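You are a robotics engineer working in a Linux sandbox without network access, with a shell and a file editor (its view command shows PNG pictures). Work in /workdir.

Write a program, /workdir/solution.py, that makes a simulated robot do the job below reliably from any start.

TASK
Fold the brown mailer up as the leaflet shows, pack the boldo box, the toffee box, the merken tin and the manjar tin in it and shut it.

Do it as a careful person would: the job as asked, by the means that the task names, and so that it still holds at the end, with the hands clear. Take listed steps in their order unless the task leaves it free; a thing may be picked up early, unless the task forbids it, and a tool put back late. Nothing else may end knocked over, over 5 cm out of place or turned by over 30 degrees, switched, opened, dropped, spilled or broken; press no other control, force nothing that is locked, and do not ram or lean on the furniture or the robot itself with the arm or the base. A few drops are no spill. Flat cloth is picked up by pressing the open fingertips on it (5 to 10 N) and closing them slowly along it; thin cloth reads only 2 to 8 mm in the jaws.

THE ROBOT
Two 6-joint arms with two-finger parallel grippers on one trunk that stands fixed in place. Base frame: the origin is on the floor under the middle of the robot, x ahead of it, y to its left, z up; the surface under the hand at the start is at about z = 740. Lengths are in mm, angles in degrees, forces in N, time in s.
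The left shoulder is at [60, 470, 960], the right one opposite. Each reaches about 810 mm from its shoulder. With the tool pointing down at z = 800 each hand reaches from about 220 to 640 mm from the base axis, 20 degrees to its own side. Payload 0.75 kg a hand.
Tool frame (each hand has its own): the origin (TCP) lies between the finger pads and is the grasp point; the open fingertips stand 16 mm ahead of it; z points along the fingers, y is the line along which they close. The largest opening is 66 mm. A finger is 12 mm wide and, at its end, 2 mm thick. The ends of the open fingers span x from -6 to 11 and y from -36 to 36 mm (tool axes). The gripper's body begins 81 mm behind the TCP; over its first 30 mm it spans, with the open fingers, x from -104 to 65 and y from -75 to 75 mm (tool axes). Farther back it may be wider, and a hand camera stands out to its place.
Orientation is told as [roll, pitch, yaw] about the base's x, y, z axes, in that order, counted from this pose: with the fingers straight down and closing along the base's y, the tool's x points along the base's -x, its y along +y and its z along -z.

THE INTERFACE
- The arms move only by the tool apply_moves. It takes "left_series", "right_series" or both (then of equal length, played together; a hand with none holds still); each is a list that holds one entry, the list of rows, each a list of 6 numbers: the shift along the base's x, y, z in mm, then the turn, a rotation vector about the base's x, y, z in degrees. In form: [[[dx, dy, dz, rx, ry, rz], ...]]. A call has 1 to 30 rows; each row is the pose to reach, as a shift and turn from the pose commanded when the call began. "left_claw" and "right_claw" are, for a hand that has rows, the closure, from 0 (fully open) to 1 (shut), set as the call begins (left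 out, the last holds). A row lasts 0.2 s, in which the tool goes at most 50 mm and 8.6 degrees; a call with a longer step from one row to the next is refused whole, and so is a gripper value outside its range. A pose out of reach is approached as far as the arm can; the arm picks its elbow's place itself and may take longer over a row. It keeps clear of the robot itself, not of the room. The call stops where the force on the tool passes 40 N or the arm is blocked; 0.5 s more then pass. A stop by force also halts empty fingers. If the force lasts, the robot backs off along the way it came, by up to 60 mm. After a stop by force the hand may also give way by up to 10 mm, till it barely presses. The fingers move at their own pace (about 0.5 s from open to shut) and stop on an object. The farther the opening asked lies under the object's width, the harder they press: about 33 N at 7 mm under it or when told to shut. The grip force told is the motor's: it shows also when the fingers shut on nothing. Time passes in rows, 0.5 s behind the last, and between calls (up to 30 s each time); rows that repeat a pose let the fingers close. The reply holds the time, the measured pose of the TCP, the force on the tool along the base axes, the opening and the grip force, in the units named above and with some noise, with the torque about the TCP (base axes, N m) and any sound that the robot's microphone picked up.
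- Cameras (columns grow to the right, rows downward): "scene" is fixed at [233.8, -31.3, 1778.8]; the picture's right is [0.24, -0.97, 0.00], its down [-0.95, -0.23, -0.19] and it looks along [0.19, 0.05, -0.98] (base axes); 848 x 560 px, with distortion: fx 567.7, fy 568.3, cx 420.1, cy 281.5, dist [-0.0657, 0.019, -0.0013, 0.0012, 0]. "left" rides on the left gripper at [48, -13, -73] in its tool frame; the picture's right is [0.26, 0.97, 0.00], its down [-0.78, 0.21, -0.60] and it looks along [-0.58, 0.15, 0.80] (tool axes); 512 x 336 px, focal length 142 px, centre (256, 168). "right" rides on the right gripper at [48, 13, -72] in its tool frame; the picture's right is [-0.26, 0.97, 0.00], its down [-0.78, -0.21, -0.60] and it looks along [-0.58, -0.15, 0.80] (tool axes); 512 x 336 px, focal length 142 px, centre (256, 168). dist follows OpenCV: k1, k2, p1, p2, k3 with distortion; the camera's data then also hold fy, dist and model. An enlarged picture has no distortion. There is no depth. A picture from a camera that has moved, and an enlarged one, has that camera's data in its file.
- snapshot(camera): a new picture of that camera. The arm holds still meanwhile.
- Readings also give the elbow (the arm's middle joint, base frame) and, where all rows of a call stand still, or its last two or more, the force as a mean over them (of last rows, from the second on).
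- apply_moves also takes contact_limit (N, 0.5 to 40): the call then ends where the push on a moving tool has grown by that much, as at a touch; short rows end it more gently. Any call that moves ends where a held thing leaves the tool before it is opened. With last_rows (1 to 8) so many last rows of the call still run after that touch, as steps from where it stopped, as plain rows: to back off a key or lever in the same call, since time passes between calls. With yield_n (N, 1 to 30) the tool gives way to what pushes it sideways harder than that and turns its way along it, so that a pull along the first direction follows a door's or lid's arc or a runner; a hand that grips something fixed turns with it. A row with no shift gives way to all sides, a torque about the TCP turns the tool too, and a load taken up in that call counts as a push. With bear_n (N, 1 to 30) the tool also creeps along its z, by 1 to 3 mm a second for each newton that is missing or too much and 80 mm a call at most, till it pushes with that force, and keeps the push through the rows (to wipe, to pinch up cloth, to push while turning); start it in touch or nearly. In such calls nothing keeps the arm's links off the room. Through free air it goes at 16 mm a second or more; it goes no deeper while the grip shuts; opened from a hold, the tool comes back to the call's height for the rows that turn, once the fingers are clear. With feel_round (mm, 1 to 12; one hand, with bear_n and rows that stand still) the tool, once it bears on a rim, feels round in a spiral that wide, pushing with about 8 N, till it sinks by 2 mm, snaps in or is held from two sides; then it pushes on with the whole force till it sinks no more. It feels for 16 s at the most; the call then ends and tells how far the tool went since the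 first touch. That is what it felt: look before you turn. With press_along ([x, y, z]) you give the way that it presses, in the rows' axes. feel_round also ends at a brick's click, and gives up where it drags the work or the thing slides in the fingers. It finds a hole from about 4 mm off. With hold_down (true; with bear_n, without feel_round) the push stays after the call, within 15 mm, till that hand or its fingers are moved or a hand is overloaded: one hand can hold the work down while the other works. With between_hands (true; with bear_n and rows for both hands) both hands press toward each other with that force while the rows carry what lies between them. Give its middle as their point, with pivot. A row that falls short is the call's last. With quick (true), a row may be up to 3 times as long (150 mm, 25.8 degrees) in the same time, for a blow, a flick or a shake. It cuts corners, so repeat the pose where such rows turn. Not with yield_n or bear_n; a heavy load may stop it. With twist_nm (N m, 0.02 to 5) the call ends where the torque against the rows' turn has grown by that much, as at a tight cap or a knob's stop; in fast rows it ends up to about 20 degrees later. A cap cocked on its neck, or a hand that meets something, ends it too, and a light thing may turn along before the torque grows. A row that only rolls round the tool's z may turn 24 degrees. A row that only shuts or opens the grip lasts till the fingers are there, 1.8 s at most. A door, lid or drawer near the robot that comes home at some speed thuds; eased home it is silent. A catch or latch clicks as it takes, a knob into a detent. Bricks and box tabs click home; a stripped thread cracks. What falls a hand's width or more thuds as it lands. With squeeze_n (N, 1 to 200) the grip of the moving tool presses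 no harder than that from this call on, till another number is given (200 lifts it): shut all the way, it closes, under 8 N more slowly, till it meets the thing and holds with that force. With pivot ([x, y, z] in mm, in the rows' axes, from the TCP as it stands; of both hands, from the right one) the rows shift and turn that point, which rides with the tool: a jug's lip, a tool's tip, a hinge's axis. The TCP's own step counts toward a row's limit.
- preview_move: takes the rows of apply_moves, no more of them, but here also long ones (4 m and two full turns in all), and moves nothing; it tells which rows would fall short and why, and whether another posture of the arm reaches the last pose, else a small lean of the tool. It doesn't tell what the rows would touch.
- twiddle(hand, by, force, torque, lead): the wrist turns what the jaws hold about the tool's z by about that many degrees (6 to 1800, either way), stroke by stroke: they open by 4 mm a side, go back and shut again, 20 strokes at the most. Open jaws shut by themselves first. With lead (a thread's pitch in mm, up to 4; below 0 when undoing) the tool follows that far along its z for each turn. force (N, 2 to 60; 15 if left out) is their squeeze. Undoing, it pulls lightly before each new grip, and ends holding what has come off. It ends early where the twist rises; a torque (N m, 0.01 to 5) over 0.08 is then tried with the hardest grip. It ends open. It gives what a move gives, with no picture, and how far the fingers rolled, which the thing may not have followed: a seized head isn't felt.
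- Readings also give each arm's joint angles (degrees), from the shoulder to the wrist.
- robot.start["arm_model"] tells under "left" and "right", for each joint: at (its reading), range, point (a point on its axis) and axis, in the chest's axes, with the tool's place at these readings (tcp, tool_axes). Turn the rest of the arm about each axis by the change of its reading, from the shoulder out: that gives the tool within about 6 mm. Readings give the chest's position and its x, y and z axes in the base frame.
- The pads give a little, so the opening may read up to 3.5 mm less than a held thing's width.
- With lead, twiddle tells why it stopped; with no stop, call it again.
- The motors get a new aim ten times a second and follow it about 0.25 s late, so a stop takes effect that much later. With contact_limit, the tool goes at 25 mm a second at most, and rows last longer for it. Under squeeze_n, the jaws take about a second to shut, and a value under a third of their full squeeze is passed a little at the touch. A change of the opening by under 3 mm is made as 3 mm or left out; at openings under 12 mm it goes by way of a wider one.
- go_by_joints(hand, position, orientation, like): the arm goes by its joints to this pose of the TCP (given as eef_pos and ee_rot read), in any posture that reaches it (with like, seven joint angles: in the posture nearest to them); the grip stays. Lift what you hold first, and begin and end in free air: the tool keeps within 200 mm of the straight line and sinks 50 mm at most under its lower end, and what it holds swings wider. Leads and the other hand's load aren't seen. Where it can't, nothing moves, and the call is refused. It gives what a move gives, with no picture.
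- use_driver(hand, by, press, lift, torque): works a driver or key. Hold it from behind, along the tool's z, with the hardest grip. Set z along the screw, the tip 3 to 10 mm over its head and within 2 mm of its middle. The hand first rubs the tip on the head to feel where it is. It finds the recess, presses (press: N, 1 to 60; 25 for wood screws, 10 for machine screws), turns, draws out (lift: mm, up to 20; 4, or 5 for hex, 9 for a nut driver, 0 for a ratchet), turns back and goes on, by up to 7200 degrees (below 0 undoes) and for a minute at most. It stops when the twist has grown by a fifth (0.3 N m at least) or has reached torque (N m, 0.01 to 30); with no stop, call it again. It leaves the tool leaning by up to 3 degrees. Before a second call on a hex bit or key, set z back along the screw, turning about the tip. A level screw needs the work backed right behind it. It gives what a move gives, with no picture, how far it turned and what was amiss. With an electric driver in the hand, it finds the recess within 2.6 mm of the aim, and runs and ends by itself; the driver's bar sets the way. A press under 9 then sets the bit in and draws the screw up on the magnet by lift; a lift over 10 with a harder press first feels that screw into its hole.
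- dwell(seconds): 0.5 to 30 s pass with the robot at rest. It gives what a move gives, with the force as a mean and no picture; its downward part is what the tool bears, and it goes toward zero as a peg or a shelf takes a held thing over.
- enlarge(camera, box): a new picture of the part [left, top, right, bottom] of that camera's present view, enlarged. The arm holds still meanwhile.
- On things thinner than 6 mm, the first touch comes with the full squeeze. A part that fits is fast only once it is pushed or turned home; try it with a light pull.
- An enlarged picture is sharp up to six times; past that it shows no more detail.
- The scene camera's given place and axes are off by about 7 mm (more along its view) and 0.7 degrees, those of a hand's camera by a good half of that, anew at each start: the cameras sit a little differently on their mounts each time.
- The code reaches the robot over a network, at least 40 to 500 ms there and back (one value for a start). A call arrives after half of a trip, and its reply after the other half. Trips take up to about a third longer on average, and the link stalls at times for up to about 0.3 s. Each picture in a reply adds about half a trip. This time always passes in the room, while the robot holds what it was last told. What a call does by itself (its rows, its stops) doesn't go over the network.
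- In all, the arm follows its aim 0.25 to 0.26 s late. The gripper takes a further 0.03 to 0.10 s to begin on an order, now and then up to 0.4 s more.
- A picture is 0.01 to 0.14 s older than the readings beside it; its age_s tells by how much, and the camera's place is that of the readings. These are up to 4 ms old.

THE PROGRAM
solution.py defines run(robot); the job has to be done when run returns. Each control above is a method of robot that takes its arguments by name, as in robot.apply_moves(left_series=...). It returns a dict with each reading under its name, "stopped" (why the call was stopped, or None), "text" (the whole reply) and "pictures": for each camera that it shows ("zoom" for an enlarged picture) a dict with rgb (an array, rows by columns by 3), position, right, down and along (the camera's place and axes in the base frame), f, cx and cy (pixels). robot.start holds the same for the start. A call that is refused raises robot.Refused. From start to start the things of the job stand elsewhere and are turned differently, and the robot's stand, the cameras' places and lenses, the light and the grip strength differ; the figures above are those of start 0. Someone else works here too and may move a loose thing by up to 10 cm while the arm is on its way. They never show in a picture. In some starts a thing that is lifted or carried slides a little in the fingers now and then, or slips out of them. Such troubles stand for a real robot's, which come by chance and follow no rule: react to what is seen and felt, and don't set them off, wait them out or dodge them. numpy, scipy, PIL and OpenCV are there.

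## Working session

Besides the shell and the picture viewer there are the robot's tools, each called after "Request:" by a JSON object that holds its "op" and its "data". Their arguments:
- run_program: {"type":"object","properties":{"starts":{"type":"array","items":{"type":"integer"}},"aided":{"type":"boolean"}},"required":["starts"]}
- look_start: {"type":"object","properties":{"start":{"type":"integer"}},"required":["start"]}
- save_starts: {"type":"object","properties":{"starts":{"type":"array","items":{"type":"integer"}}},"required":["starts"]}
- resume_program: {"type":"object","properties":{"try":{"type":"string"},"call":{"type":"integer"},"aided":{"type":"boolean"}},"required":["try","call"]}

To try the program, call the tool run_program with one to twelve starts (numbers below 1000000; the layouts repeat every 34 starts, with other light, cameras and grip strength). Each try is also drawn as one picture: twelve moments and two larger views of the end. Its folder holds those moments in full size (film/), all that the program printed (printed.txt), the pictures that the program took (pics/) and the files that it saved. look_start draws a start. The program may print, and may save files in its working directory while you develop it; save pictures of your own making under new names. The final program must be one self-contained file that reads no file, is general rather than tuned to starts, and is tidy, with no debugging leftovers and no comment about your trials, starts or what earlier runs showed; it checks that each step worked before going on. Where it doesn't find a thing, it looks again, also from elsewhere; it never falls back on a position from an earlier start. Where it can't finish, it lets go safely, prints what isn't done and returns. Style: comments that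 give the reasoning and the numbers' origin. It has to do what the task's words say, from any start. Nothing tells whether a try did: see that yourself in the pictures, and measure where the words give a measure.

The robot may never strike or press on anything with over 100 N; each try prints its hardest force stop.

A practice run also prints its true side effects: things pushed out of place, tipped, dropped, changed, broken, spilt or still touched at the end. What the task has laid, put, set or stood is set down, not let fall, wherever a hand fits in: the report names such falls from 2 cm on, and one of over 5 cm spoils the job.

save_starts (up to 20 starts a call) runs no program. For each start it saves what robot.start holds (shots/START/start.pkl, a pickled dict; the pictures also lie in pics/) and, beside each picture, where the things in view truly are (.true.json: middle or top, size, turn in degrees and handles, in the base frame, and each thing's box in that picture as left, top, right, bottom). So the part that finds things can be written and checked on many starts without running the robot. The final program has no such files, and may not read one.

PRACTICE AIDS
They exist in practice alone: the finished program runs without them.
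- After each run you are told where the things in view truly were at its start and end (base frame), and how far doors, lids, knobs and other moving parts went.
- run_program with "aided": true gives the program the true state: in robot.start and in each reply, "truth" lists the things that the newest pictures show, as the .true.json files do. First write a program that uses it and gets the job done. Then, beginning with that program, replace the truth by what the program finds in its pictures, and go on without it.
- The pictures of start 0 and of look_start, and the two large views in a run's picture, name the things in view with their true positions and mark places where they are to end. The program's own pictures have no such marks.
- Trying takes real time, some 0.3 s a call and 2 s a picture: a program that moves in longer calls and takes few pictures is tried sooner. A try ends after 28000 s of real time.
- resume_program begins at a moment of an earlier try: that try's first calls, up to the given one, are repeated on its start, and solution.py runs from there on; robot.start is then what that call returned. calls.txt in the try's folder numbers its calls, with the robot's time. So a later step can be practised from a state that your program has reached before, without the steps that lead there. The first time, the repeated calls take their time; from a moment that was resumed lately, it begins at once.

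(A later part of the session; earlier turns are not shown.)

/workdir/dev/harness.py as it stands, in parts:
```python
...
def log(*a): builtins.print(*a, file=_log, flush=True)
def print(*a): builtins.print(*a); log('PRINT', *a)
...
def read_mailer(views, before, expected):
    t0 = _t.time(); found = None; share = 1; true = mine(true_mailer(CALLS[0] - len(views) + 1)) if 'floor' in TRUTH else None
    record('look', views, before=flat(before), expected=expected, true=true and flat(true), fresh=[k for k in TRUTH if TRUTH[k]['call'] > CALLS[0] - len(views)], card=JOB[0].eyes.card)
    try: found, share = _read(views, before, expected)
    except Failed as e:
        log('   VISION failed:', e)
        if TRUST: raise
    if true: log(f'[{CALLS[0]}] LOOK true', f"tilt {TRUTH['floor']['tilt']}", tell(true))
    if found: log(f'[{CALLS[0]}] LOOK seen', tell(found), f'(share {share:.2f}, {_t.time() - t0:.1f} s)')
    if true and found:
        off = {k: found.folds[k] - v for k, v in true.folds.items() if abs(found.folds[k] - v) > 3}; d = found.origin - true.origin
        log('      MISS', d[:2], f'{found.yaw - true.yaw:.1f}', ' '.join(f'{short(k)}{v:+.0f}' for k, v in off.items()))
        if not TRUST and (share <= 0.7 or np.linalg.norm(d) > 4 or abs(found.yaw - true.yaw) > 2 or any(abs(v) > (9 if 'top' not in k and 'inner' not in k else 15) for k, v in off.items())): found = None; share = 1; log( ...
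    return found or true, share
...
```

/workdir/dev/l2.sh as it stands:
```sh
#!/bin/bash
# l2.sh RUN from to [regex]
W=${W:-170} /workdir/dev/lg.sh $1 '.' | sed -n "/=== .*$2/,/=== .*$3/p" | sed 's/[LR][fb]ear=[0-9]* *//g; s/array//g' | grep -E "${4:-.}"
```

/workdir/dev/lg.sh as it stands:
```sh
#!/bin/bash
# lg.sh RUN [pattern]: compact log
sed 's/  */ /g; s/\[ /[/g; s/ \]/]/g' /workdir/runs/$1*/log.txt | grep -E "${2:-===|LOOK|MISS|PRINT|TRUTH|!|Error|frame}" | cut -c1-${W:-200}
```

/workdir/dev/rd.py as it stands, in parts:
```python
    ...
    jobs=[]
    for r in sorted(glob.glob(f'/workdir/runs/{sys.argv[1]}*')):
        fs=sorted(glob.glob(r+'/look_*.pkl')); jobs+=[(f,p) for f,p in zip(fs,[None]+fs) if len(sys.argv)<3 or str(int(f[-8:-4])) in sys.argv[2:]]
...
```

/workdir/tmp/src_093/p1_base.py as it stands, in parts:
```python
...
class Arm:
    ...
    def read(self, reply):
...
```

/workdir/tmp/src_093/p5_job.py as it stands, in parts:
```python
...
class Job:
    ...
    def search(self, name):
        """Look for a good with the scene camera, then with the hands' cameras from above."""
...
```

```bash
cd /workdir && cat > dev/st.py <<'E'
"""st.py RUN: per step, the count of looks, failures and big misses"""
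import sys,glob,re
for d in sorted(glob.glob(f'/workdir/runs/{sys.argv[1]}*')):
    out=[]; name=None
    L=open(d+'/log.txt').read().split('=== ')[1:]
    for part in L:
        name=part.split(':')[0].replace('the ','').replace('packing ','').replace('making ','').replace('left ','L').replace('right ','R').split(' ')[0]
        n=part.count('LOOK true'); sh=len(re.findall(r'\] shift:',part))//5; dr=len(re.findall(r'\] drag:\d+ l [^\n]* r ',part)); 
        big=[m for m in re.findall(r'MISS +\[ *(\S+) +(\S+) *\] (\S+) ?(.*)',part) if abs(float(m[0]))>3 or abs(float(m[1]))>3 or abs(float(m[2]))>1.5 or re.search(r'(?<!top)(?<!in)[+-]\d\d',m[3])]
        out.append(f"{name}:{n}"+(f"s{sh}" if sh else '')+('!'*part.count('PRINT'))+(f'{[" ".join(b) for b in big]}' if big else ''))
    print(d.split('_')[-1],' '.join(out)[:420])
E
python3 dev/st.py 093
```

```text
start10 room:4 back:4 front:4 Lears:2s1 Rears:1 Lwall:5!!['-0.9 -0.1 -0.0 Lout-39 Ltop+63 Lin-8', '-0.7 0. 0.1 Lout-22 Ltop+52 Lin-12', '-0.9 -0.3 -0.0 Lout-24 Ltop+59 Lin-12', '-1.1 -0.3 -0.1 Lout-33 Ltop+51 Lin-14', '-0.6 0.1 -0.1 Lout-23 Ltop+56 Lin-13']
start11 room:0!
start12 room:3 back:3 front:4 Lears:2s1 Rears:1 Lwall:6!!!!['-1.2 0.1 -0.0 Lfear-11 Ltop-4 Rfear+13 Rbear+16', '-1.8 0.3 0.1 Lfear-6 Ltop-7 Rfear+22 Rbear+14', '-1.5 -0.1 0.1 Lfear-8 Lbear+6 Ltop-8 Lin+4 Rfear+22 Rbear+15', '-1.7 0.3 0.0 Lfear-15 Ltop-10 Lin+5 Rfear+24 Rbear+15']
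start13 room:3 back:4 front:4 Lears:2s1 Rears:1 Lwall:15s3!!!!!['-0.9 0.1 0.1 Lout-35 Ltop+61 Lin-12 Rfear+3', '-0.8 -0.1 0.3 Lout-37 Ltop+60 Lin-9 Rfear+3 Rtop-3', '-1.3 0. 0.1 Lout-39 Ltop+63 Lin-9 Rtop-4', '-0.9 -0.3 0.0 Lout-28 Ltop+56 Lin-14 Rfear+4 Rtop-4', '-0.9 1.1 0.1 Lout-14 Ltop+34 Lin-15 Rfear+4 Rbear+4']
start15 room:3 back:3 front:4 Lears:2 Rears:1 Lwall:3 Rwall:3 toffee:1 boldo:1 manjar:2s1 merken:1 Lwing:1 Rwing:1 tuck:1 shutting:1['-1.6 0.7 -0.1 tuck+60 Lfear-6 Lbear-5 Rfear+8 Rbear-5'] end:0!
start16 room:3 back:4 front:4 Lears:2s1 Rears:1 Lwall:3 Rwall:4 toffee:2s1 boldo:1 manjar:1 merken:1 Lwing:1['-0.9 -0.2 -0.1 f+4 Lfear-10 Lbear-5 Lin+4 Rfear-4 Rbear-5 Rtop-3'] Rwing:2s1 tuck:1 shutting:2 end:0!
start2 room:3 back:4 front:4 Lears:2s1 Rears:1 Lwall:9s2!['-1.1 0.8 0.1 Lout-34 Ltop+56 Lin-10', '-1.2 0.6 0.0 Lout-31 Ltop+53 Lin-11', '-0.8 0.3 0.1 Lout-34 Ltop+58 Lin-10', '-0.8 0.5 0.1 Lout-36 Ltop+63 Lin-10', '-1.1 1.2 0.0 Lout-36 Ltop+58 Lin-13', '-1.4 0.8 0.1 Lout-36 Ltop+64 Lin-13', '-0.8 0.8 0.0 Lout-32 Ltop+66 Lin-13', '-0.9 0.6 0.1 Lout-27 Ltop+52 Lin-14', '-1.3 0.8 0.0 Lout-28 Ltop+63 Lin-14']
start3 room:3 back:3 front:4 Lears:2s1 Rears:1 Lwall:3['-1.1 1. 0.2 Lfear-12 Lbear-9 Ltop-5 Rfear+20 Rbear+4'] Rwall:3['-1.2 2.2 0.0 Lfear-11 Lbear-9 Ltop-5 Rtop+11 Rin-14', '-1.2 1.1 0.3 f+4 Lfear-11 Lbear-8 Ltop-4 Rtop+12 Rin-14', '-1. 1.9 0.3 Lfear-10 Lbear-9 Ltop-7 Rfear-6 Rbear-6'] toffee:2s1['-1.1 1.5 0.0 Lfear-10 Lbear-9 Ltop-7 Rfear-6 Rbear-6'] boldo:1 manjar:1 merken:1['-0.7 1.2 0.1 Lfear-8 Lbear-10 Rfear-6 Rbear-6
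start4 room:4 back:4 front:4 Lears:2s1 Rears:1 Lwall:3 Rwall:6!!['-0.9 0.7 -0.2 Ltop-6 Rfear-5 Rbear+13 Rtop-16', '-0.8 1.3 -0.0 Ltop-7 Lin+4 Rfear-5 Rbear+11 Rtop-4', '-0.9 0.6 -0.0 Ltop-8 Lin+4 Rfear-6 Rbear+11 Rtop-16 Rin+3', '-1.2 1. -0.0 Lfear+3 Ltop-9 Lin+5 Rfear-5 Rbear+12 Rtop-22 Rin+5']
start6 room:10! back:5 front:4 Lears:2s1 Rears:1 Lwall:4!['-1.3 0.6 -0.0 Lout-32 Ltop+58 Lin-12', '-1.4 0.5 0.1 Lout-30 Ltop+56 Lin-12 Rfear+3 Rtop-3', '-0.8 1.1 0.0 Lout-29 Ltop+55 Lin-12 Rtop-4', '-1.3 0.4 -0.0 Lout-29 Ltop+54 Lin-12 Rfear+3 Rtop-4']
start7 room:3 back:4 front:4 Lears:2s1 Rears:2 Lwall:3 Rwall:5['-1. -1.7 -0.0 Lfear-6 Rfear-16 Rout+4 Rtop-49 Rin+53', '-1.1 -0. -0.1 Lfear-5 Lbear+5 Ltop-7 Lin+5 Rfear+10 Rbear+22 Rout+5 Rtop-6 Rin-11', '-0.4 -0.1 0.0 Lfear-5 Lbear+8 Ltop-9 Lin+7 Rfear-4 Rbear+19 Rtop-15'] toffee:2s1['-0.7 -0.1 0.1 Lfear-4 Lbear+7 Ltop-9 Lin+7 Rfear-4 Rbear+21 Rtop-13', '-0.5 0.3 0.1 Lfear-4 Lbear+7 Ltop-9 Lin+7 Rfear-4 Rbear+22 Rtop-13'] 
start9 room:3 back:3 front:4 Lears:2s1 Rears:1 Lwall:3 Rwall:3['-1. 0.3 0.3 Lfear+7 Lbear+11 Ltop-4 Rbear+18 Rtop-14'] toffee:2s1['-0.7 0.6 0.1 Lfear+8 Lbear+11 Ltop-4 Rbear+18 Rtop-13', '-0.1 0.5 0.2 Lfear+8 Lbear+10 Ltop-3 Rbear+18 Rtop-12'] boldo:1['-0.4 0.8 0.1 Lfear+9 Lbear+8 Ltop-3 Rfear-3 Rbear+18 Rtop-13'] manjar:1['-0.2 0.5 0.1 f+4 Lfear+10 Lbear+7 Rfear-4 Rbear+19 Rtop-11'] merken:1['-0.2 0.7 0.2 f+4 Lfear+10 Lbea
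```

```bash
cd /workdir && for s in 16 9; do W=210 dev/l2.sh 093_start$s 'shutting' 'zzz' | sed 's/[LR]\(out\|top\|in\)=[0-9]* *//g' | cut -c1-200; done
```

```text
=== shutting the lid: call 819, t 0, real 1375
[822] shut:1577 r [0.4 6.2 175.6] e [-2. -1.8 -1.] F [-11 -13 -2] w52 
[823] shut:1578 r [2.5 8.6 176.6] e [0.1 0.6 0.1] F [-12 -14 -3] w52 
[824] follow:1569 r [-27.3 7.5 125.9] e [3. -0.5 1.9] F [2 2 6] w52 
[825] follow:1569 r [-28.4 7.1 123.6] e [4.1 -1.3 1.] F [10 14 -1] w52 
[827] shut:1582 l [78.7 12.8 48.5] e [-2.2 0.8 0.5] F [-16 10 5] w0 
[828] shut:1583 l [82.3 11.7 47.1] e [1.4 -0.3 -0.9] F [-17 10 5] w0 
[829] shut:1583 l [81.9 12.8 45.6] e [1. 0.8 -2.4] F [20 -13 -8] w0 
[830] shut:1583 l [80.6 12.7 46.7] e [-0.3 0.7 -1.3] F [17 -11 -8] w0 
[832] shut:1584 l [68.8 11.2 50.3] e [-0.1 -0.8 2.3] F [22 -13 -8] w0 | tilt 0 [413.7 -4.6] -0.1 f=90 b=91 lid=46 tuck=67 Lwing=92 
[833] follow:1569 r [-21.2 7.9 108.9] e [4.9 -0.5 1.1] F [-12 -10 4] w54 l [66.2 9.8 49.] e [-2.7 -2.2 1.] F [-4 4 1] w0 
[834] follow:1569 r [-21.7 7.1 107.3] e [6.3 -1.3 -0.7] F [11 16 0] w54 l [65.9 9.7 48.9] e [-3. -2.3 0.9] F [-3 3 3] w0 
[835] follow:1569 r [-21.7 6.6 107.6] e [7.9 -2.5 -1.7] F [12 16 -1] w54 l [65.7 9.5 48.9] e [-3.2 -2.5 0.9] F [-4 5 3] w0 
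[836] follow:1569 r [-16.4 8.7 97.3] e [6.2 -1.3 -1.6] F [-6 -5 6] w51 l [67.7 8.4 51.5] e [-1.2 -3.6 3.5] F [-10 8 0] w0 
[837] follow:1569 r [-25.8 7.3 84.1] e [2.8 -2.8 -0.8] F [7 14 -1] w52 l [67. 9.3 51.] e [-1.9 -2.7 3.] F [-12 10 5] w0 
[838] follow:1569 r [-24.5 9.4 83.8] e [1. -1.1 -0.8] F [-15 -13 6] w52 l [68.6 9.7 51.7] e [-0.3 -2.3 3.7] F [-10 9 4] w0 
[839] follow:1569 r [-23.9 10.3 83.4] e [-0.6 0.7 -1.1] F [-14 -12 7] w52 l [69. 9.9 51.7] e [0.1 -2.1 3.7] F [-10 8 4] w0 
[840] follow:1569 r [-28.2 9.4 77.5] e [0.1 1.5 2.7] F [3 14 -1] w52 l [69. 10. 51.5] e [0.1 -2. 3.5] F [8 -2 3] w0 
[841] follow:1569 r [-29.4 8.2 74.5] e [-1.1 1.3 2.4] F [-5 2 7] w51 l [68.5 10.2 50.9] e [-0.4 -1.8 2.9] F [7 -1 3] w0 
[842] follow:1569 r [-29.4 8.7 71.7] e [0.2 1.7 4.4] F [-15 -12 7] w52 l [68.3 12.2 47.6] e [-0.6 0.2 -0.4] F [11 -4 2] w0 
[843] follow:1569 r [-29.9 8.3 69.5] e [-0.3 1.9 4.] F [-11 -5 8] w52 l [68.2 12.2 47.6] e [-0.7 0.2 -0.4] F [10 -2 2] w0 
[845] shut:1587 r [-27.7 3.5 73.] e [7.5 -4.5 -0.] F [-7 -10 4] w66 l [69.2 9. 52.3] e [0.3 -3. 4.3] F [3 -3 -7] w0 | tilt 0 [416.9 -5.3] 2.9 f=91 b=91 lid=76 tuck=68 Lw
[847] shut:1588 l [89.6 131.5 150.6] e [0.7 -0.5 2.6] F [18 -7 -5] w0 | tilt 0 [417. -5.3] 2.9 f=91 b=91 lid=77 tuck=64 Lwing=92 
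[850] shut:1590 r [-34.3 4. 69.7] e [10.2 -4. 3.6] F [7 6 17] w66 | tilt 0 [413.4 -4.6] 3.2 f=91 b=91 lid=86 tuck=48 Lwing=92 Rw
[853] shut:1592 r [-43.8 -112. 173.3] e [0.7 0. -2.8] F [12 9 -3] w66 | tilt 0 [412.1 -4.8] 3.2 f=91 b=91 lid=54 tuck=48 Lwing=92 
[859] LOOK true tilt 0 [412.2 -4.8] 3.2 f=91 b=91 lid=54 tuck=48 Lwing=92 Rwing=93
[859] LOOK seen [410.8 -3.3] 3.3 f=92 b=92 lid=54 tuck=46 Lwing=93 Rwing=96 (share 0.83, 1.2 s)
 MISS [-1.3 1.5] 0.0 Lfear-5 Lbear-4 Lin+4 Rfear-5 Rbear-5 Rtop-3
[862] shut:1577 r [-41.6 6.3 130.6] e [-0.3 -1.8 -0.1] F [-9 -12 0] w52 
[863] shut:1578 r [-40.8 8.7 130.5] e [0.3 0.8 -0.1] F [-8 -11 1] w52 
[864] shut:1578 r [-41.2 6.4 128.7] e [0. -1.6 -2.] F [12 14 -4] w52 
[865] shut:1578 r [-40.2 10.4 134.4] e [0.8 2.4 3.7] F [2 1 -6] w52 
[866] follow:1569 r [-34.6 7.1 117.6] e [-1. -1. -3.5] F [-11 -11 1] w52 
[867] follow:1569 r [-32.9 5.6 118.2] e [0.2 -3. -5.3] F [-10 -10 1] w52 
[868] follow:1569 r [-31.8 6.8 121.] e [1.8 -3.4 -4.5] F [-10 -12 0] w52 
[870] shut:1582 l [79.7 11.8 45.8] e [-1.2 -0.2 -2.2] F [-14 8 5] w0 
[871] shut:1583 l [82.6 11.8 49.8] e [1.7 -0.1 1.8] F [16 -9 -8] w0 
[872] shut:1583 l [79.5 12.7 47.2] e [-1.4 0.6 -0.8] F [-6 3 4] w0 
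[873] shut:1583 l [82.6 12. 48.8] e [1.7 0.1 0.8] F [18 -10 -8] w0 
[875] shut:1584 l [68.6 13.7 46.2] e [-0.4 1.7 -1.8] F [19 -10 -9] w0 | tilt 0 [412.2 -5.] 3.2 f=91 b=91 lid=54 tuck=53 Lwing=92 
[876] follow:1569 r [-23.5 5.6 104.] e [2.2 -4.6 -4.2] F [-15 -12 3] w52 l [65.6 14.8 44.1] e [-3.4 2.6 -3.9] F [9 -3 1] w0 
[877] follow:1569 r [-22.2 6.1 103.1] e [5.1 -5.7 -5.] F [-16 -15 2] w53 l [65.6 14.9 44.] e [-3.4 2.7 -4.] F [1 2 3] w0 
[878] follow:1569 r [-22.5 5.1 103.] e [7.3 -7.9 -5.5] F [12 16 -2] w52 l [65.1 14.8 43.9] e [-3.9 2.5 -4.1] F [2 1 2] w0 
[879] follow:1569 r [-19.2 8.4 98.] e [3.7 -6.8 -1.8] F [-11 -11 6] w53 l [65.9 14.4 44.9] e [-3.1 2.2 -3.1] F [-1 5 4] w0 
[880] follow:1569 r [-19. 9. 95.3] e [2. -6. -2.] F [-13 -11 4] w53 l [66. 14.4 44.9] e [-3. 2.2 -3.1] F [-1 4 2] w0 
[881] follow:1569 r [-18.2 9.2 94.3] e [1.1 -5.1 -2.4] F [-13 -11 4] w53 l [66.1 14.4 44.9] e [-2.9 2.3 -3.1] F [-1 5 3] w0 
[882] follow:1569 r [-21.6 9.4 83.] e [1.4 -5. -4.3] F [7 14 -3] w53 l [66.2 14.3 44.8] e [-2.8 2.1 -3.2] F [12 -2 2] w0 
[883] follow:1569 r [-21.6 9.3 83.7] e [0.5 -4.2 -4.9] F [7 14 -4] w53 l [66.3 14.3 44.8] e [-2.7 2.1 -3.2] F [11 -3 1] w0 
[884] follow:1569 r [-25.3 8.3 73.7] e [3.8 -4.9 -5.1] F [4 13 -5] w53 l [65.6 14.6 42.8] e [-3.5 2.4 -5.2] F [1 3 1] w0 
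[885] follow:1569 r [-26.5 7.9 75.] e [4.1 -5.1 -4.9] F [5 14 -5] w53 l [65.3 14.7 42.7] e [-3.8 2.5 -5.3] F [2 2 3] w0 
[886] follow:1569 r [-26.2 7.7 72.7] e [5.8 -5.2 -2.4] F [-14 -13 4] w53 l [65. 14.5 42.6] e [-4.1 2.3 -5.4] F [4 1 2] w0 
[887] follow:1569 r [-26.8 7.6 70.9] e [6.9 -5.5 -2.6] F [-2 2 5] w53 l [64.9 14.5 42.6] e [-4.2 2.3 -5.4] F [5 1 2] w0 
[889] shut:1587 r [-31.2 3.3 70.4] e [3.3 -4.5 -3.4] F [-6 -10 4] w66 l [66.5 11.7 49.7] e [-2.4 -0.4 1.7] F [3 -2 -8] w0 | tilt 0 [404.7 -4.7] 7.2 f=90 b=90 lid=78 tuck=99 Lin
[891] shut:1588 l [87.6 131.9 145.2] e [-1.3 -0.1 -2.8] F [15 -6 -5] w0 | tilt 0 [404.6 -4.7] 7.2 f=90 b=90 lid=78 tuck=99 Lwing=92 Rin
[894] shut:1590 r [-38.9 3.2 65.2] e [5.1 -4.5 -1.9] F [5 4 13] w66 | tilt 0 [402.7 -4.6] 7.2 f=89 b=91 lid=91 tuck=88 Lwing=92 
[897] shut:1592 r [-45.5 -111.3 172.6] e [-1.8 0.6 -4.4] F [12 9 -4] w66 | tilt 0 [402.3 -4.7] 7.4 f=89 b=91 lid=91 tuck=88 Lwing=92 Ri
[903] LOOK true tilt 0 [402.3 -4.7] 7.4 f=89 b=91 lid=91 tuck=88 Lwing=92 Rwing=93
[903] LOOK seen [401. -3.7] 7.4 f=92 b=92 lid=91 tuck=85 Lwing=93 Rwing=96 (share 0.99, 1.8 s)
 MISS [-1.4 1.] -0.1 tuck-3 Lfear-5 Lbear-5 Ltop-5 Lin+4 Rfear-4 Rbear-6
=== end: call 903, t 0, real 1517
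PRINT The mailer is folded, packed and shut.
=== shutting the lid: call 741, t 0, real 1371
[744] shut:1577 r [4.1 6.2 175.9] e [-0.9 -1.8 -1.2] F [-11 -12 -2] w52 
[745] shut:1578 r [5.2 9.5 178.] e [0.2 1.5 0.9] F [-11 -13 -1] w52 
[746] shut:1578 r [3.5 8. 175.] e [-1.5 -0.1 -2.1] F [14 17 1] w52 
[747] shut:1578 r [7.4 9.5 180.8] e [2.3 1.6 3.7] F [12 13 -1] w52 
[748] follow:1569 r [-28.3 5.1 120.7] e [0.5 -2.9 -2.6] F [1 2 6] w52 
[749] follow:1569 r [-27.4 5.1 122.3] e [1.7 -4.9 -2.8] F [-10 -12 1] w52 
[750] follow:1569 r [-27. 6.4 123.1] e [3. -5.6 -2.6] F [-10 -12 1] w52 
[752] shut:1582 l [78.2 11.8 47.5] e [-2.7 -0.3 -0.5] F [-16 10 4] w0 
[753] shut:1583 l [82. 12.2 48.3] e [1.1 0.2 0.3] F [-18 11 5] w0 
[754] shut:1583 l [80.9 13.3 45.9] e [0. 1.3 -2.1] F [22 -14 -8] w0 
[755] shut:1583 l [82.7 11.8 50.5] e [1.8 -0.2 2.5] F [-6 5 3] w0 
[757] shut:1584 l [68.3 11.7 46.4] e [-0.6 -0.3 -1.6] F [21 -12 -9] w0 | tilt 0 [405.7 -0.1] 1.0 f=90 b=91 lid=45 tuck=73 Lwing=90 
[758] follow:1569 r [-21.9 9.2 112.9] e [2.3 -2.8 0.4] F [-12 -10 4] w52 l [65.4 11.8 42.7] e [-3.5 -0.3 -5.3] F [9 -4 -1] w0 
[759] follow:1569 r [-21.7 8.8 112.3] e [3.3 -2.4 1.8] F [10 15 0] w52 l [65.2 11.8 42.7] e [-3.7 -0.2 -5.3] F [9 -5 -1] w0 
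[760] follow:1569 r [-21.9 8.4 112.] e [4. -2.3 3.] F [11 14 2] w52 l [65. 11.7 42.6] e [-3.9 -0.3 -5.4] F [8 -4 -2] w0 
[761] follow:1569 r [-15.3 7.1 96.5] e [2.3 -3.6 -1.] F [-7 -4 7] w53 l [65.4 11.3 44.1] e [-3.5 -0.7 -3.9] F [-4 4 1] w0 
[762] follow:1569 r [-20.2 5.6 82.4] e [3.4 -5.1 -1.1] F [6 13 -2] w53 l [65.3 10.8 43.] e [-3.6 -1.3 -5.] F [11 -4 -1] w0 
[763] follow:1569 r [-20.2 5.5 82.8] e [3.8 -6.9 -2.2] F [-10 -10 2] w53 l [65.3 11.1 42.6] e [-3.6 -1. -5.4] F [7 -4 -1] w0 
[764] follow:1569 r [-19.7 5.8 82.2] e [4.7 -8.3 -4.] F [-12 -13 5] w53 l [65.3 11.1 42.6] e [-3.6 -1. -5.4] F [7 -2 -1] w0 
[765] follow:1569 r [-23.6 5.5 75.2] e [8.4 -10. -2.8] F [6 12 -3] w52 l [65. 12.5 42.7] e [-3.9 0.4 -5.3] F [12 -5 1] w0 
[766] follow:1569 r [-23.8 5.8 74.] e [11. -11.4 -3.7] F [5 9 -1] w52 l [64.9 12.5 42.6] e [-4. 0.4 -5.4] F [12 -4 0] w0 
[767] follow:1569 r [-24.1 5.5 74.3] e [12.8 -12.4 -3.7] F [4 6 -6] w53 l [64.8 12.6 42.4] e [-4.1 0.5 -5.6] F [10 -4 0] w0 
[768] follow:1569 r [-26.4 9.8 75.6] e [12.2 -7.8 2.7] F [-11 -11 7] w53 l [63.3 13. 40.5] e [-5.6 0.9 -7.5] F [12 -4 0] w0 
[769] follow:1569 r [-27.7 9.8 71.3] e [12.5 -6.5 2.4] F [1 4 8] w53 l [63.1 12.9 40.4] e [-5.8 0.8 -7.6] F [12 -4 0] w0 
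[770] follow:1569 r [-29.6 8.4 70.7] e [11.4 -6.6 2.7] F [5 13 0] w53 l [61.6 11.8 40.4] e [-7.3 -0.3 -7.6] F [11 -4 0] w0 
[772] shut:1587 r [-29.7 3.5 72.1] e [4.9 -4.4 -1.5] F [-5 -10 4] w66 l [70.8 11.7 47.9] e [1.9 -0.2 -0.1] F [-1 0 -7] w0 | tilt 0 [397.9 -0.1] 4.6 f=90 b=91 lid=76 tuck=101 Li
[774] shut:1588 l [88.6 132.7 146.6] e [-0.4 0.7 -1.4] F [18 -6 -5] w0 | tilt 0 [397.9 -0.1] 4.6 f=90 b=91 lid=76 tuck=101 Lwing=90 Rin
[777] shut:1590 r [-36.8 2.8 66.5] e [7.3 -5.1 -0.3] F [-2 -3 15] w66 | tilt 0 [394. -0.] 4.6 f=89 b=91 lid=91 tuck=88 Lwing=90 
[780] shut:1592 r [-45.5 -113.8 173.7] e [-1.5 -1.8 -3.1] F [10 9 -3] w66 | tilt 0 [393.6 -0.1] 4.5 f=89 b=91 lid=91 tuck=88 Lwing=90 R
[786] LOOK true tilt 0 [393.6 -0.1] 4.5 f=89 b=91 lid=91 tuck=88 Lwing=90 Rwing=92
[786] LOOK seen [393. -0.3] 4.9 f=91 b=92 lid=89 tuck=90 Lwing=89 Rwing=91 (share 0.99, 2.0 s)
 MISS [-0.6 -0.2] 0.3 Lfear+10 Lbear+7 Rfear-4 Rbear+21 Rtop-8
=== end: call 786, t 0, real 1462
PRINT The mailer is folded, packed and shut.
```

```bash
cd /workdir && W=150 dev/l2.sh 093_start6 'making room' 'the back wall' 'LOOK|drag|PRINT|calib|frame' | cut -c1-170; W=150 dev/l2.sh 093_start6 'the back wall' 'the front wall' 'LOOK true|PRINT'
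```

```text
 frame: mailer off by [5.7 -8.3] -1.3
 calibrated left [0.4 0.5 0.3 0.4 1.1] foot [4.9 -6.1 -3.9 -0.4 -0.4 -0.3]
 calibrated right [0.5 0.4 0.2 0.9 0.3] foot [-0.1 -4.6 0.5 0.1 -0.2 -0.3]
 frame: mailer off by [1.3 8.9] -1.3
PRINT putting the toffee box aside: the move was stopped: stopped in row 6 (left hand): the held thing left the tool; the commanded pose is now the me
[106] LOOK true tilt 0 [271.3 30.6] 11.8 
[106] LOOK seen [270.3 30.5] 11.8 (share 0.96, 1.0 s)
[109] drag:1207 l [84.3 129.9 14.9] e [-1. 1.7 -0.1] F [1 -1 4] w0 
[112] drag:1207 r [-1.8 -179.2 14.] e [-1.5 -1.6 -1.] F [1 2 6] w0 
[113] drag:1208 l [83.4 130.6 -0.1] e [-2.1 2.3 -4.9] F [4 -2 9] w0 r [1.4 -177.8 4.6] e [1.3 0.4 -0.2] F [1 0 11] w0 
[114] drag:1209 l [153.7 101.4 -2.6] e [2.6 6.3 -7.4] F [-9 6 2] w0 r [-5.2 -182.6 4.6] e [0.8 -1.4 -0.2] F [8 8 2] w0 
[115] drag:1214 l [154.4 100. -2.9] e [5.6 10.1 -7.7] F [-8 7 5] w0 r [-5.2 -182.6 4.6] e [1.5 -2.6 -0.2] F [-4 -6 7] w0 
[116] drag:1214 l [148.4 93.6 -2.9] e [3.9 6.6 -7.7] F [-4 3 3] w0 r [-5.1 -182.5 4.2] e [2.2 -3.6 -0.6] F [-7 -10 18] w0 
[117] drag:1215 l [155.9 121.9 85.4] e [0.5 -0.8 -1.7] F [10 -8 -6] w0 r [-12.1 -211. 93.5] e [0. 0.7 -0.7] F [7 8 -6] w0 
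[124] LOOK true tilt 0 [285.4 28.9] 6.0 
[124] LOOK seen [284.4 28.8] 5.9 f=2 tuck=2 Rout=2 (share 0.98, 0.7 s)
[127] LOOK true tilt 0 [285.4 28.9] 6.0 
[127] LOOK seen [284.4 28.8] 5.9 f=2 lid=-2 tuck=2 Rout=2 (share 0.98, 0.8 s)
[130] drag:1207 l [28.9 180.2 14.2] e [-1.3 2.1 -0.8] F [2 -1 4] w0 
[133] drag:1207 r [-2.4 -179.3 14.] e [-2.3 -1.5 -1.] F [2 0 4] w0 
[134] drag:1208 l [27.3 181.5 0.4] e [-3. 3.3 -4.4] F [1 -1 6] w0 r [0.1 -177.6 4.3] e [0. 0.4 -0.5] F [2 4 13] w0 
[135] drag:1209 l [81.7 175.5 -0.1] e [3.5 4.9 -4.9] F [-8 4 4] w0 r [0.1 -177.8 4.5] e [1. -0.2 -0.3] F [-2 0 5] w0 
[136] drag:1214 l [79. 172. -0.8] e [4. 5.1 -5.6] F [-5 3 2] w0 r [0.1 -177.7 4.5] e [1.8 -0.2 -0.3] F [5 6 -1] w0 
[137] drag:1215 l [83.3 199.4 89.5] e [0.3 -2.3 0.3] F [0 -1 -8] w0 r [-3.1 -207.7 93.6] e [1. -0.1 -1.] F [7 6 -6] w0 
[144] LOOK true tilt 0 [286.3 28.9] 5.6 lid=-2
[144] LOOK seen [284.9 28.2] 5.6 f=2 tuck=2 Rout=2 (share 0.99, 0.8 s)
[147] LOOK true tilt 0 [286.3 28.9] 5.6 lid=-2
[147] LOOK seen [284.9 28.2] 5.6 f=2 tuck=2 Rout=2 (share 0.99, 2.1 s)
[150] drag:1207 l [29. 180.3 13.8] e [-1.2 2.2 -1.2] F [1 -1 5] w0 
[153] drag:1207 r [-2.2 -179.4 14.] e [-2.1 -1.6 -1.] F [2 2 5] w0 
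[154] drag:1208 l [27.3 181.2 0.1] e [-3. 2.9 -4.7] F [2 -2 6] w0 r [0.8 -177.6 4.4] e [0.8 0.5 -0.4] F [0 2 12] w0 
[155] drag:1209 l [79.9 175.9 -0.3] e [3. 4.2 -5.1] F [-8 5 3] w0 r [0.9 -177.6 4.4] e [1.4 -0.6 -0.4] F [-4 -5 16] w0 
[156] drag:1214 l [79.2 173.1 -0.5] e [5. 4.8 -5.3] F [-7 5 4] w0 r [0.9 -177.5 4.5] e [2.5 -1. -0.3] F [7 6 9] w0 
[157] drag:1215 l [83. 201.1 90.5] e [0. -1.8 1.1] F [0 1 -8] w0 r [-2. -206.9 93.7] e [1.1 0.4 -0.8] F [8 7 -6] w0 
[164] LOOK true tilt 0 [286.3 28.9] 5.6 lid=-2
[164] LOOK seen [285.6 28.6] 5.6 f=2 tuck=2 Rout=2 (share 0.99, 1.2 s)
[167] LOOK true tilt 0 [286.3 28.9] 5.6 lid=-2
[167] LOOK seen [285.7 28.7] 5.6 f=2 tuck=2 Rout=2 (share 0.98, 1.5 s)
[170] drag:1207 l [28.5 180.3 13.6] e [-1.7 2.2 -1.4] F [2 0 4] w0 
[173] drag:1207 r [-1.6 -180. 14.8] e [-1.4 -2.1 -0.2] F [2 1 4] w0 
[174] drag:1208 l [27.4 181.1 0.3] e [-2.9 2.9 -4.5] F [2 -2 8] w0 r [1.1 -177.1 4.3] e [1. 1. -0.5] F [5 4 16] w0 
[175] drag:1209 l [79.6 175.6 1.1] e [3.7 4.4 -3.7] F [-8 4 4] w0 r [1. -177.3 4.4] e [2.2 0.2 -0.4] F [3 2 6] w0 
[176] drag:1214 l [77.6 173.9 0.7] e [4.8 6. -4.1] F [-1 1 1] w0 r [0.1 -177.5 4.7] e [3.1 0.1 -0.1] F [9 7 -1] w0 
[177] drag:1214 l [76.3 172.1 0.8] e [5.1 6.1 -4.] F [-1 2 3] w0 r [-0.5 -177.9 4.8] e [3.6 -0.4 0.] F [8 5 0] w0 
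[178] drag:1215 l [81.6 198.6 91.1] e [1.7 -3.1 0.3] F [1 -1 -7] w0 r [-5. -207.9 93.6] e [-0.4 -0.3 -1.2] F [7 7 -6] w0 
[185] LOOK true tilt 0 [285.2 28.4] 5.1 
[185] LOOK seen [284.4 28.1] 5.1 f=2 tuck=2 Rout=2 (share 0.98, 1.1 s)
[188] LOOK true tilt 0 [285.2 28.4] 5.1 
[188] LOOK seen [284.7 28.1] 5.1 f=2 tuck=2 (share 0.98, 0.8 s)
 calibrated left [1.3 0.6 1. 1.2 2.1 1.1 1.4 0.8 0.4 0.7] foot [0.9 12.2 0.8 -0.3 0.1 -0.3]
 calibrated right [1.1 0.5 1. 1.3 0.7 0.7 0.7 1. 0.5] foot [-4.9 17.4 0.8 -0.2 0.2 -0.5]
 frame: mailer off by [1.7 7.8] -1.3
[276] LOOK true tilt 0 [285.6 27.6] 5.1 
[276] LOOK seen [284.8 27.5] 5.1 tuck=2 (share 0.97, 0.8 s)
[292] LOOK true tilt 0 [305.8 30.4] -0.6 lid=-2
[313] LOOK true tilt 0 [306.4 30.3] -0.9 
[334] LOOK true tilt 0 [306.9 30.3] -1.0 
[354] LOOK true tilt 0 [306.5 30.] 0.2 b=26 
[375] LOOK true tilt 0 [293.4 31.] -6.7 b=78 
```

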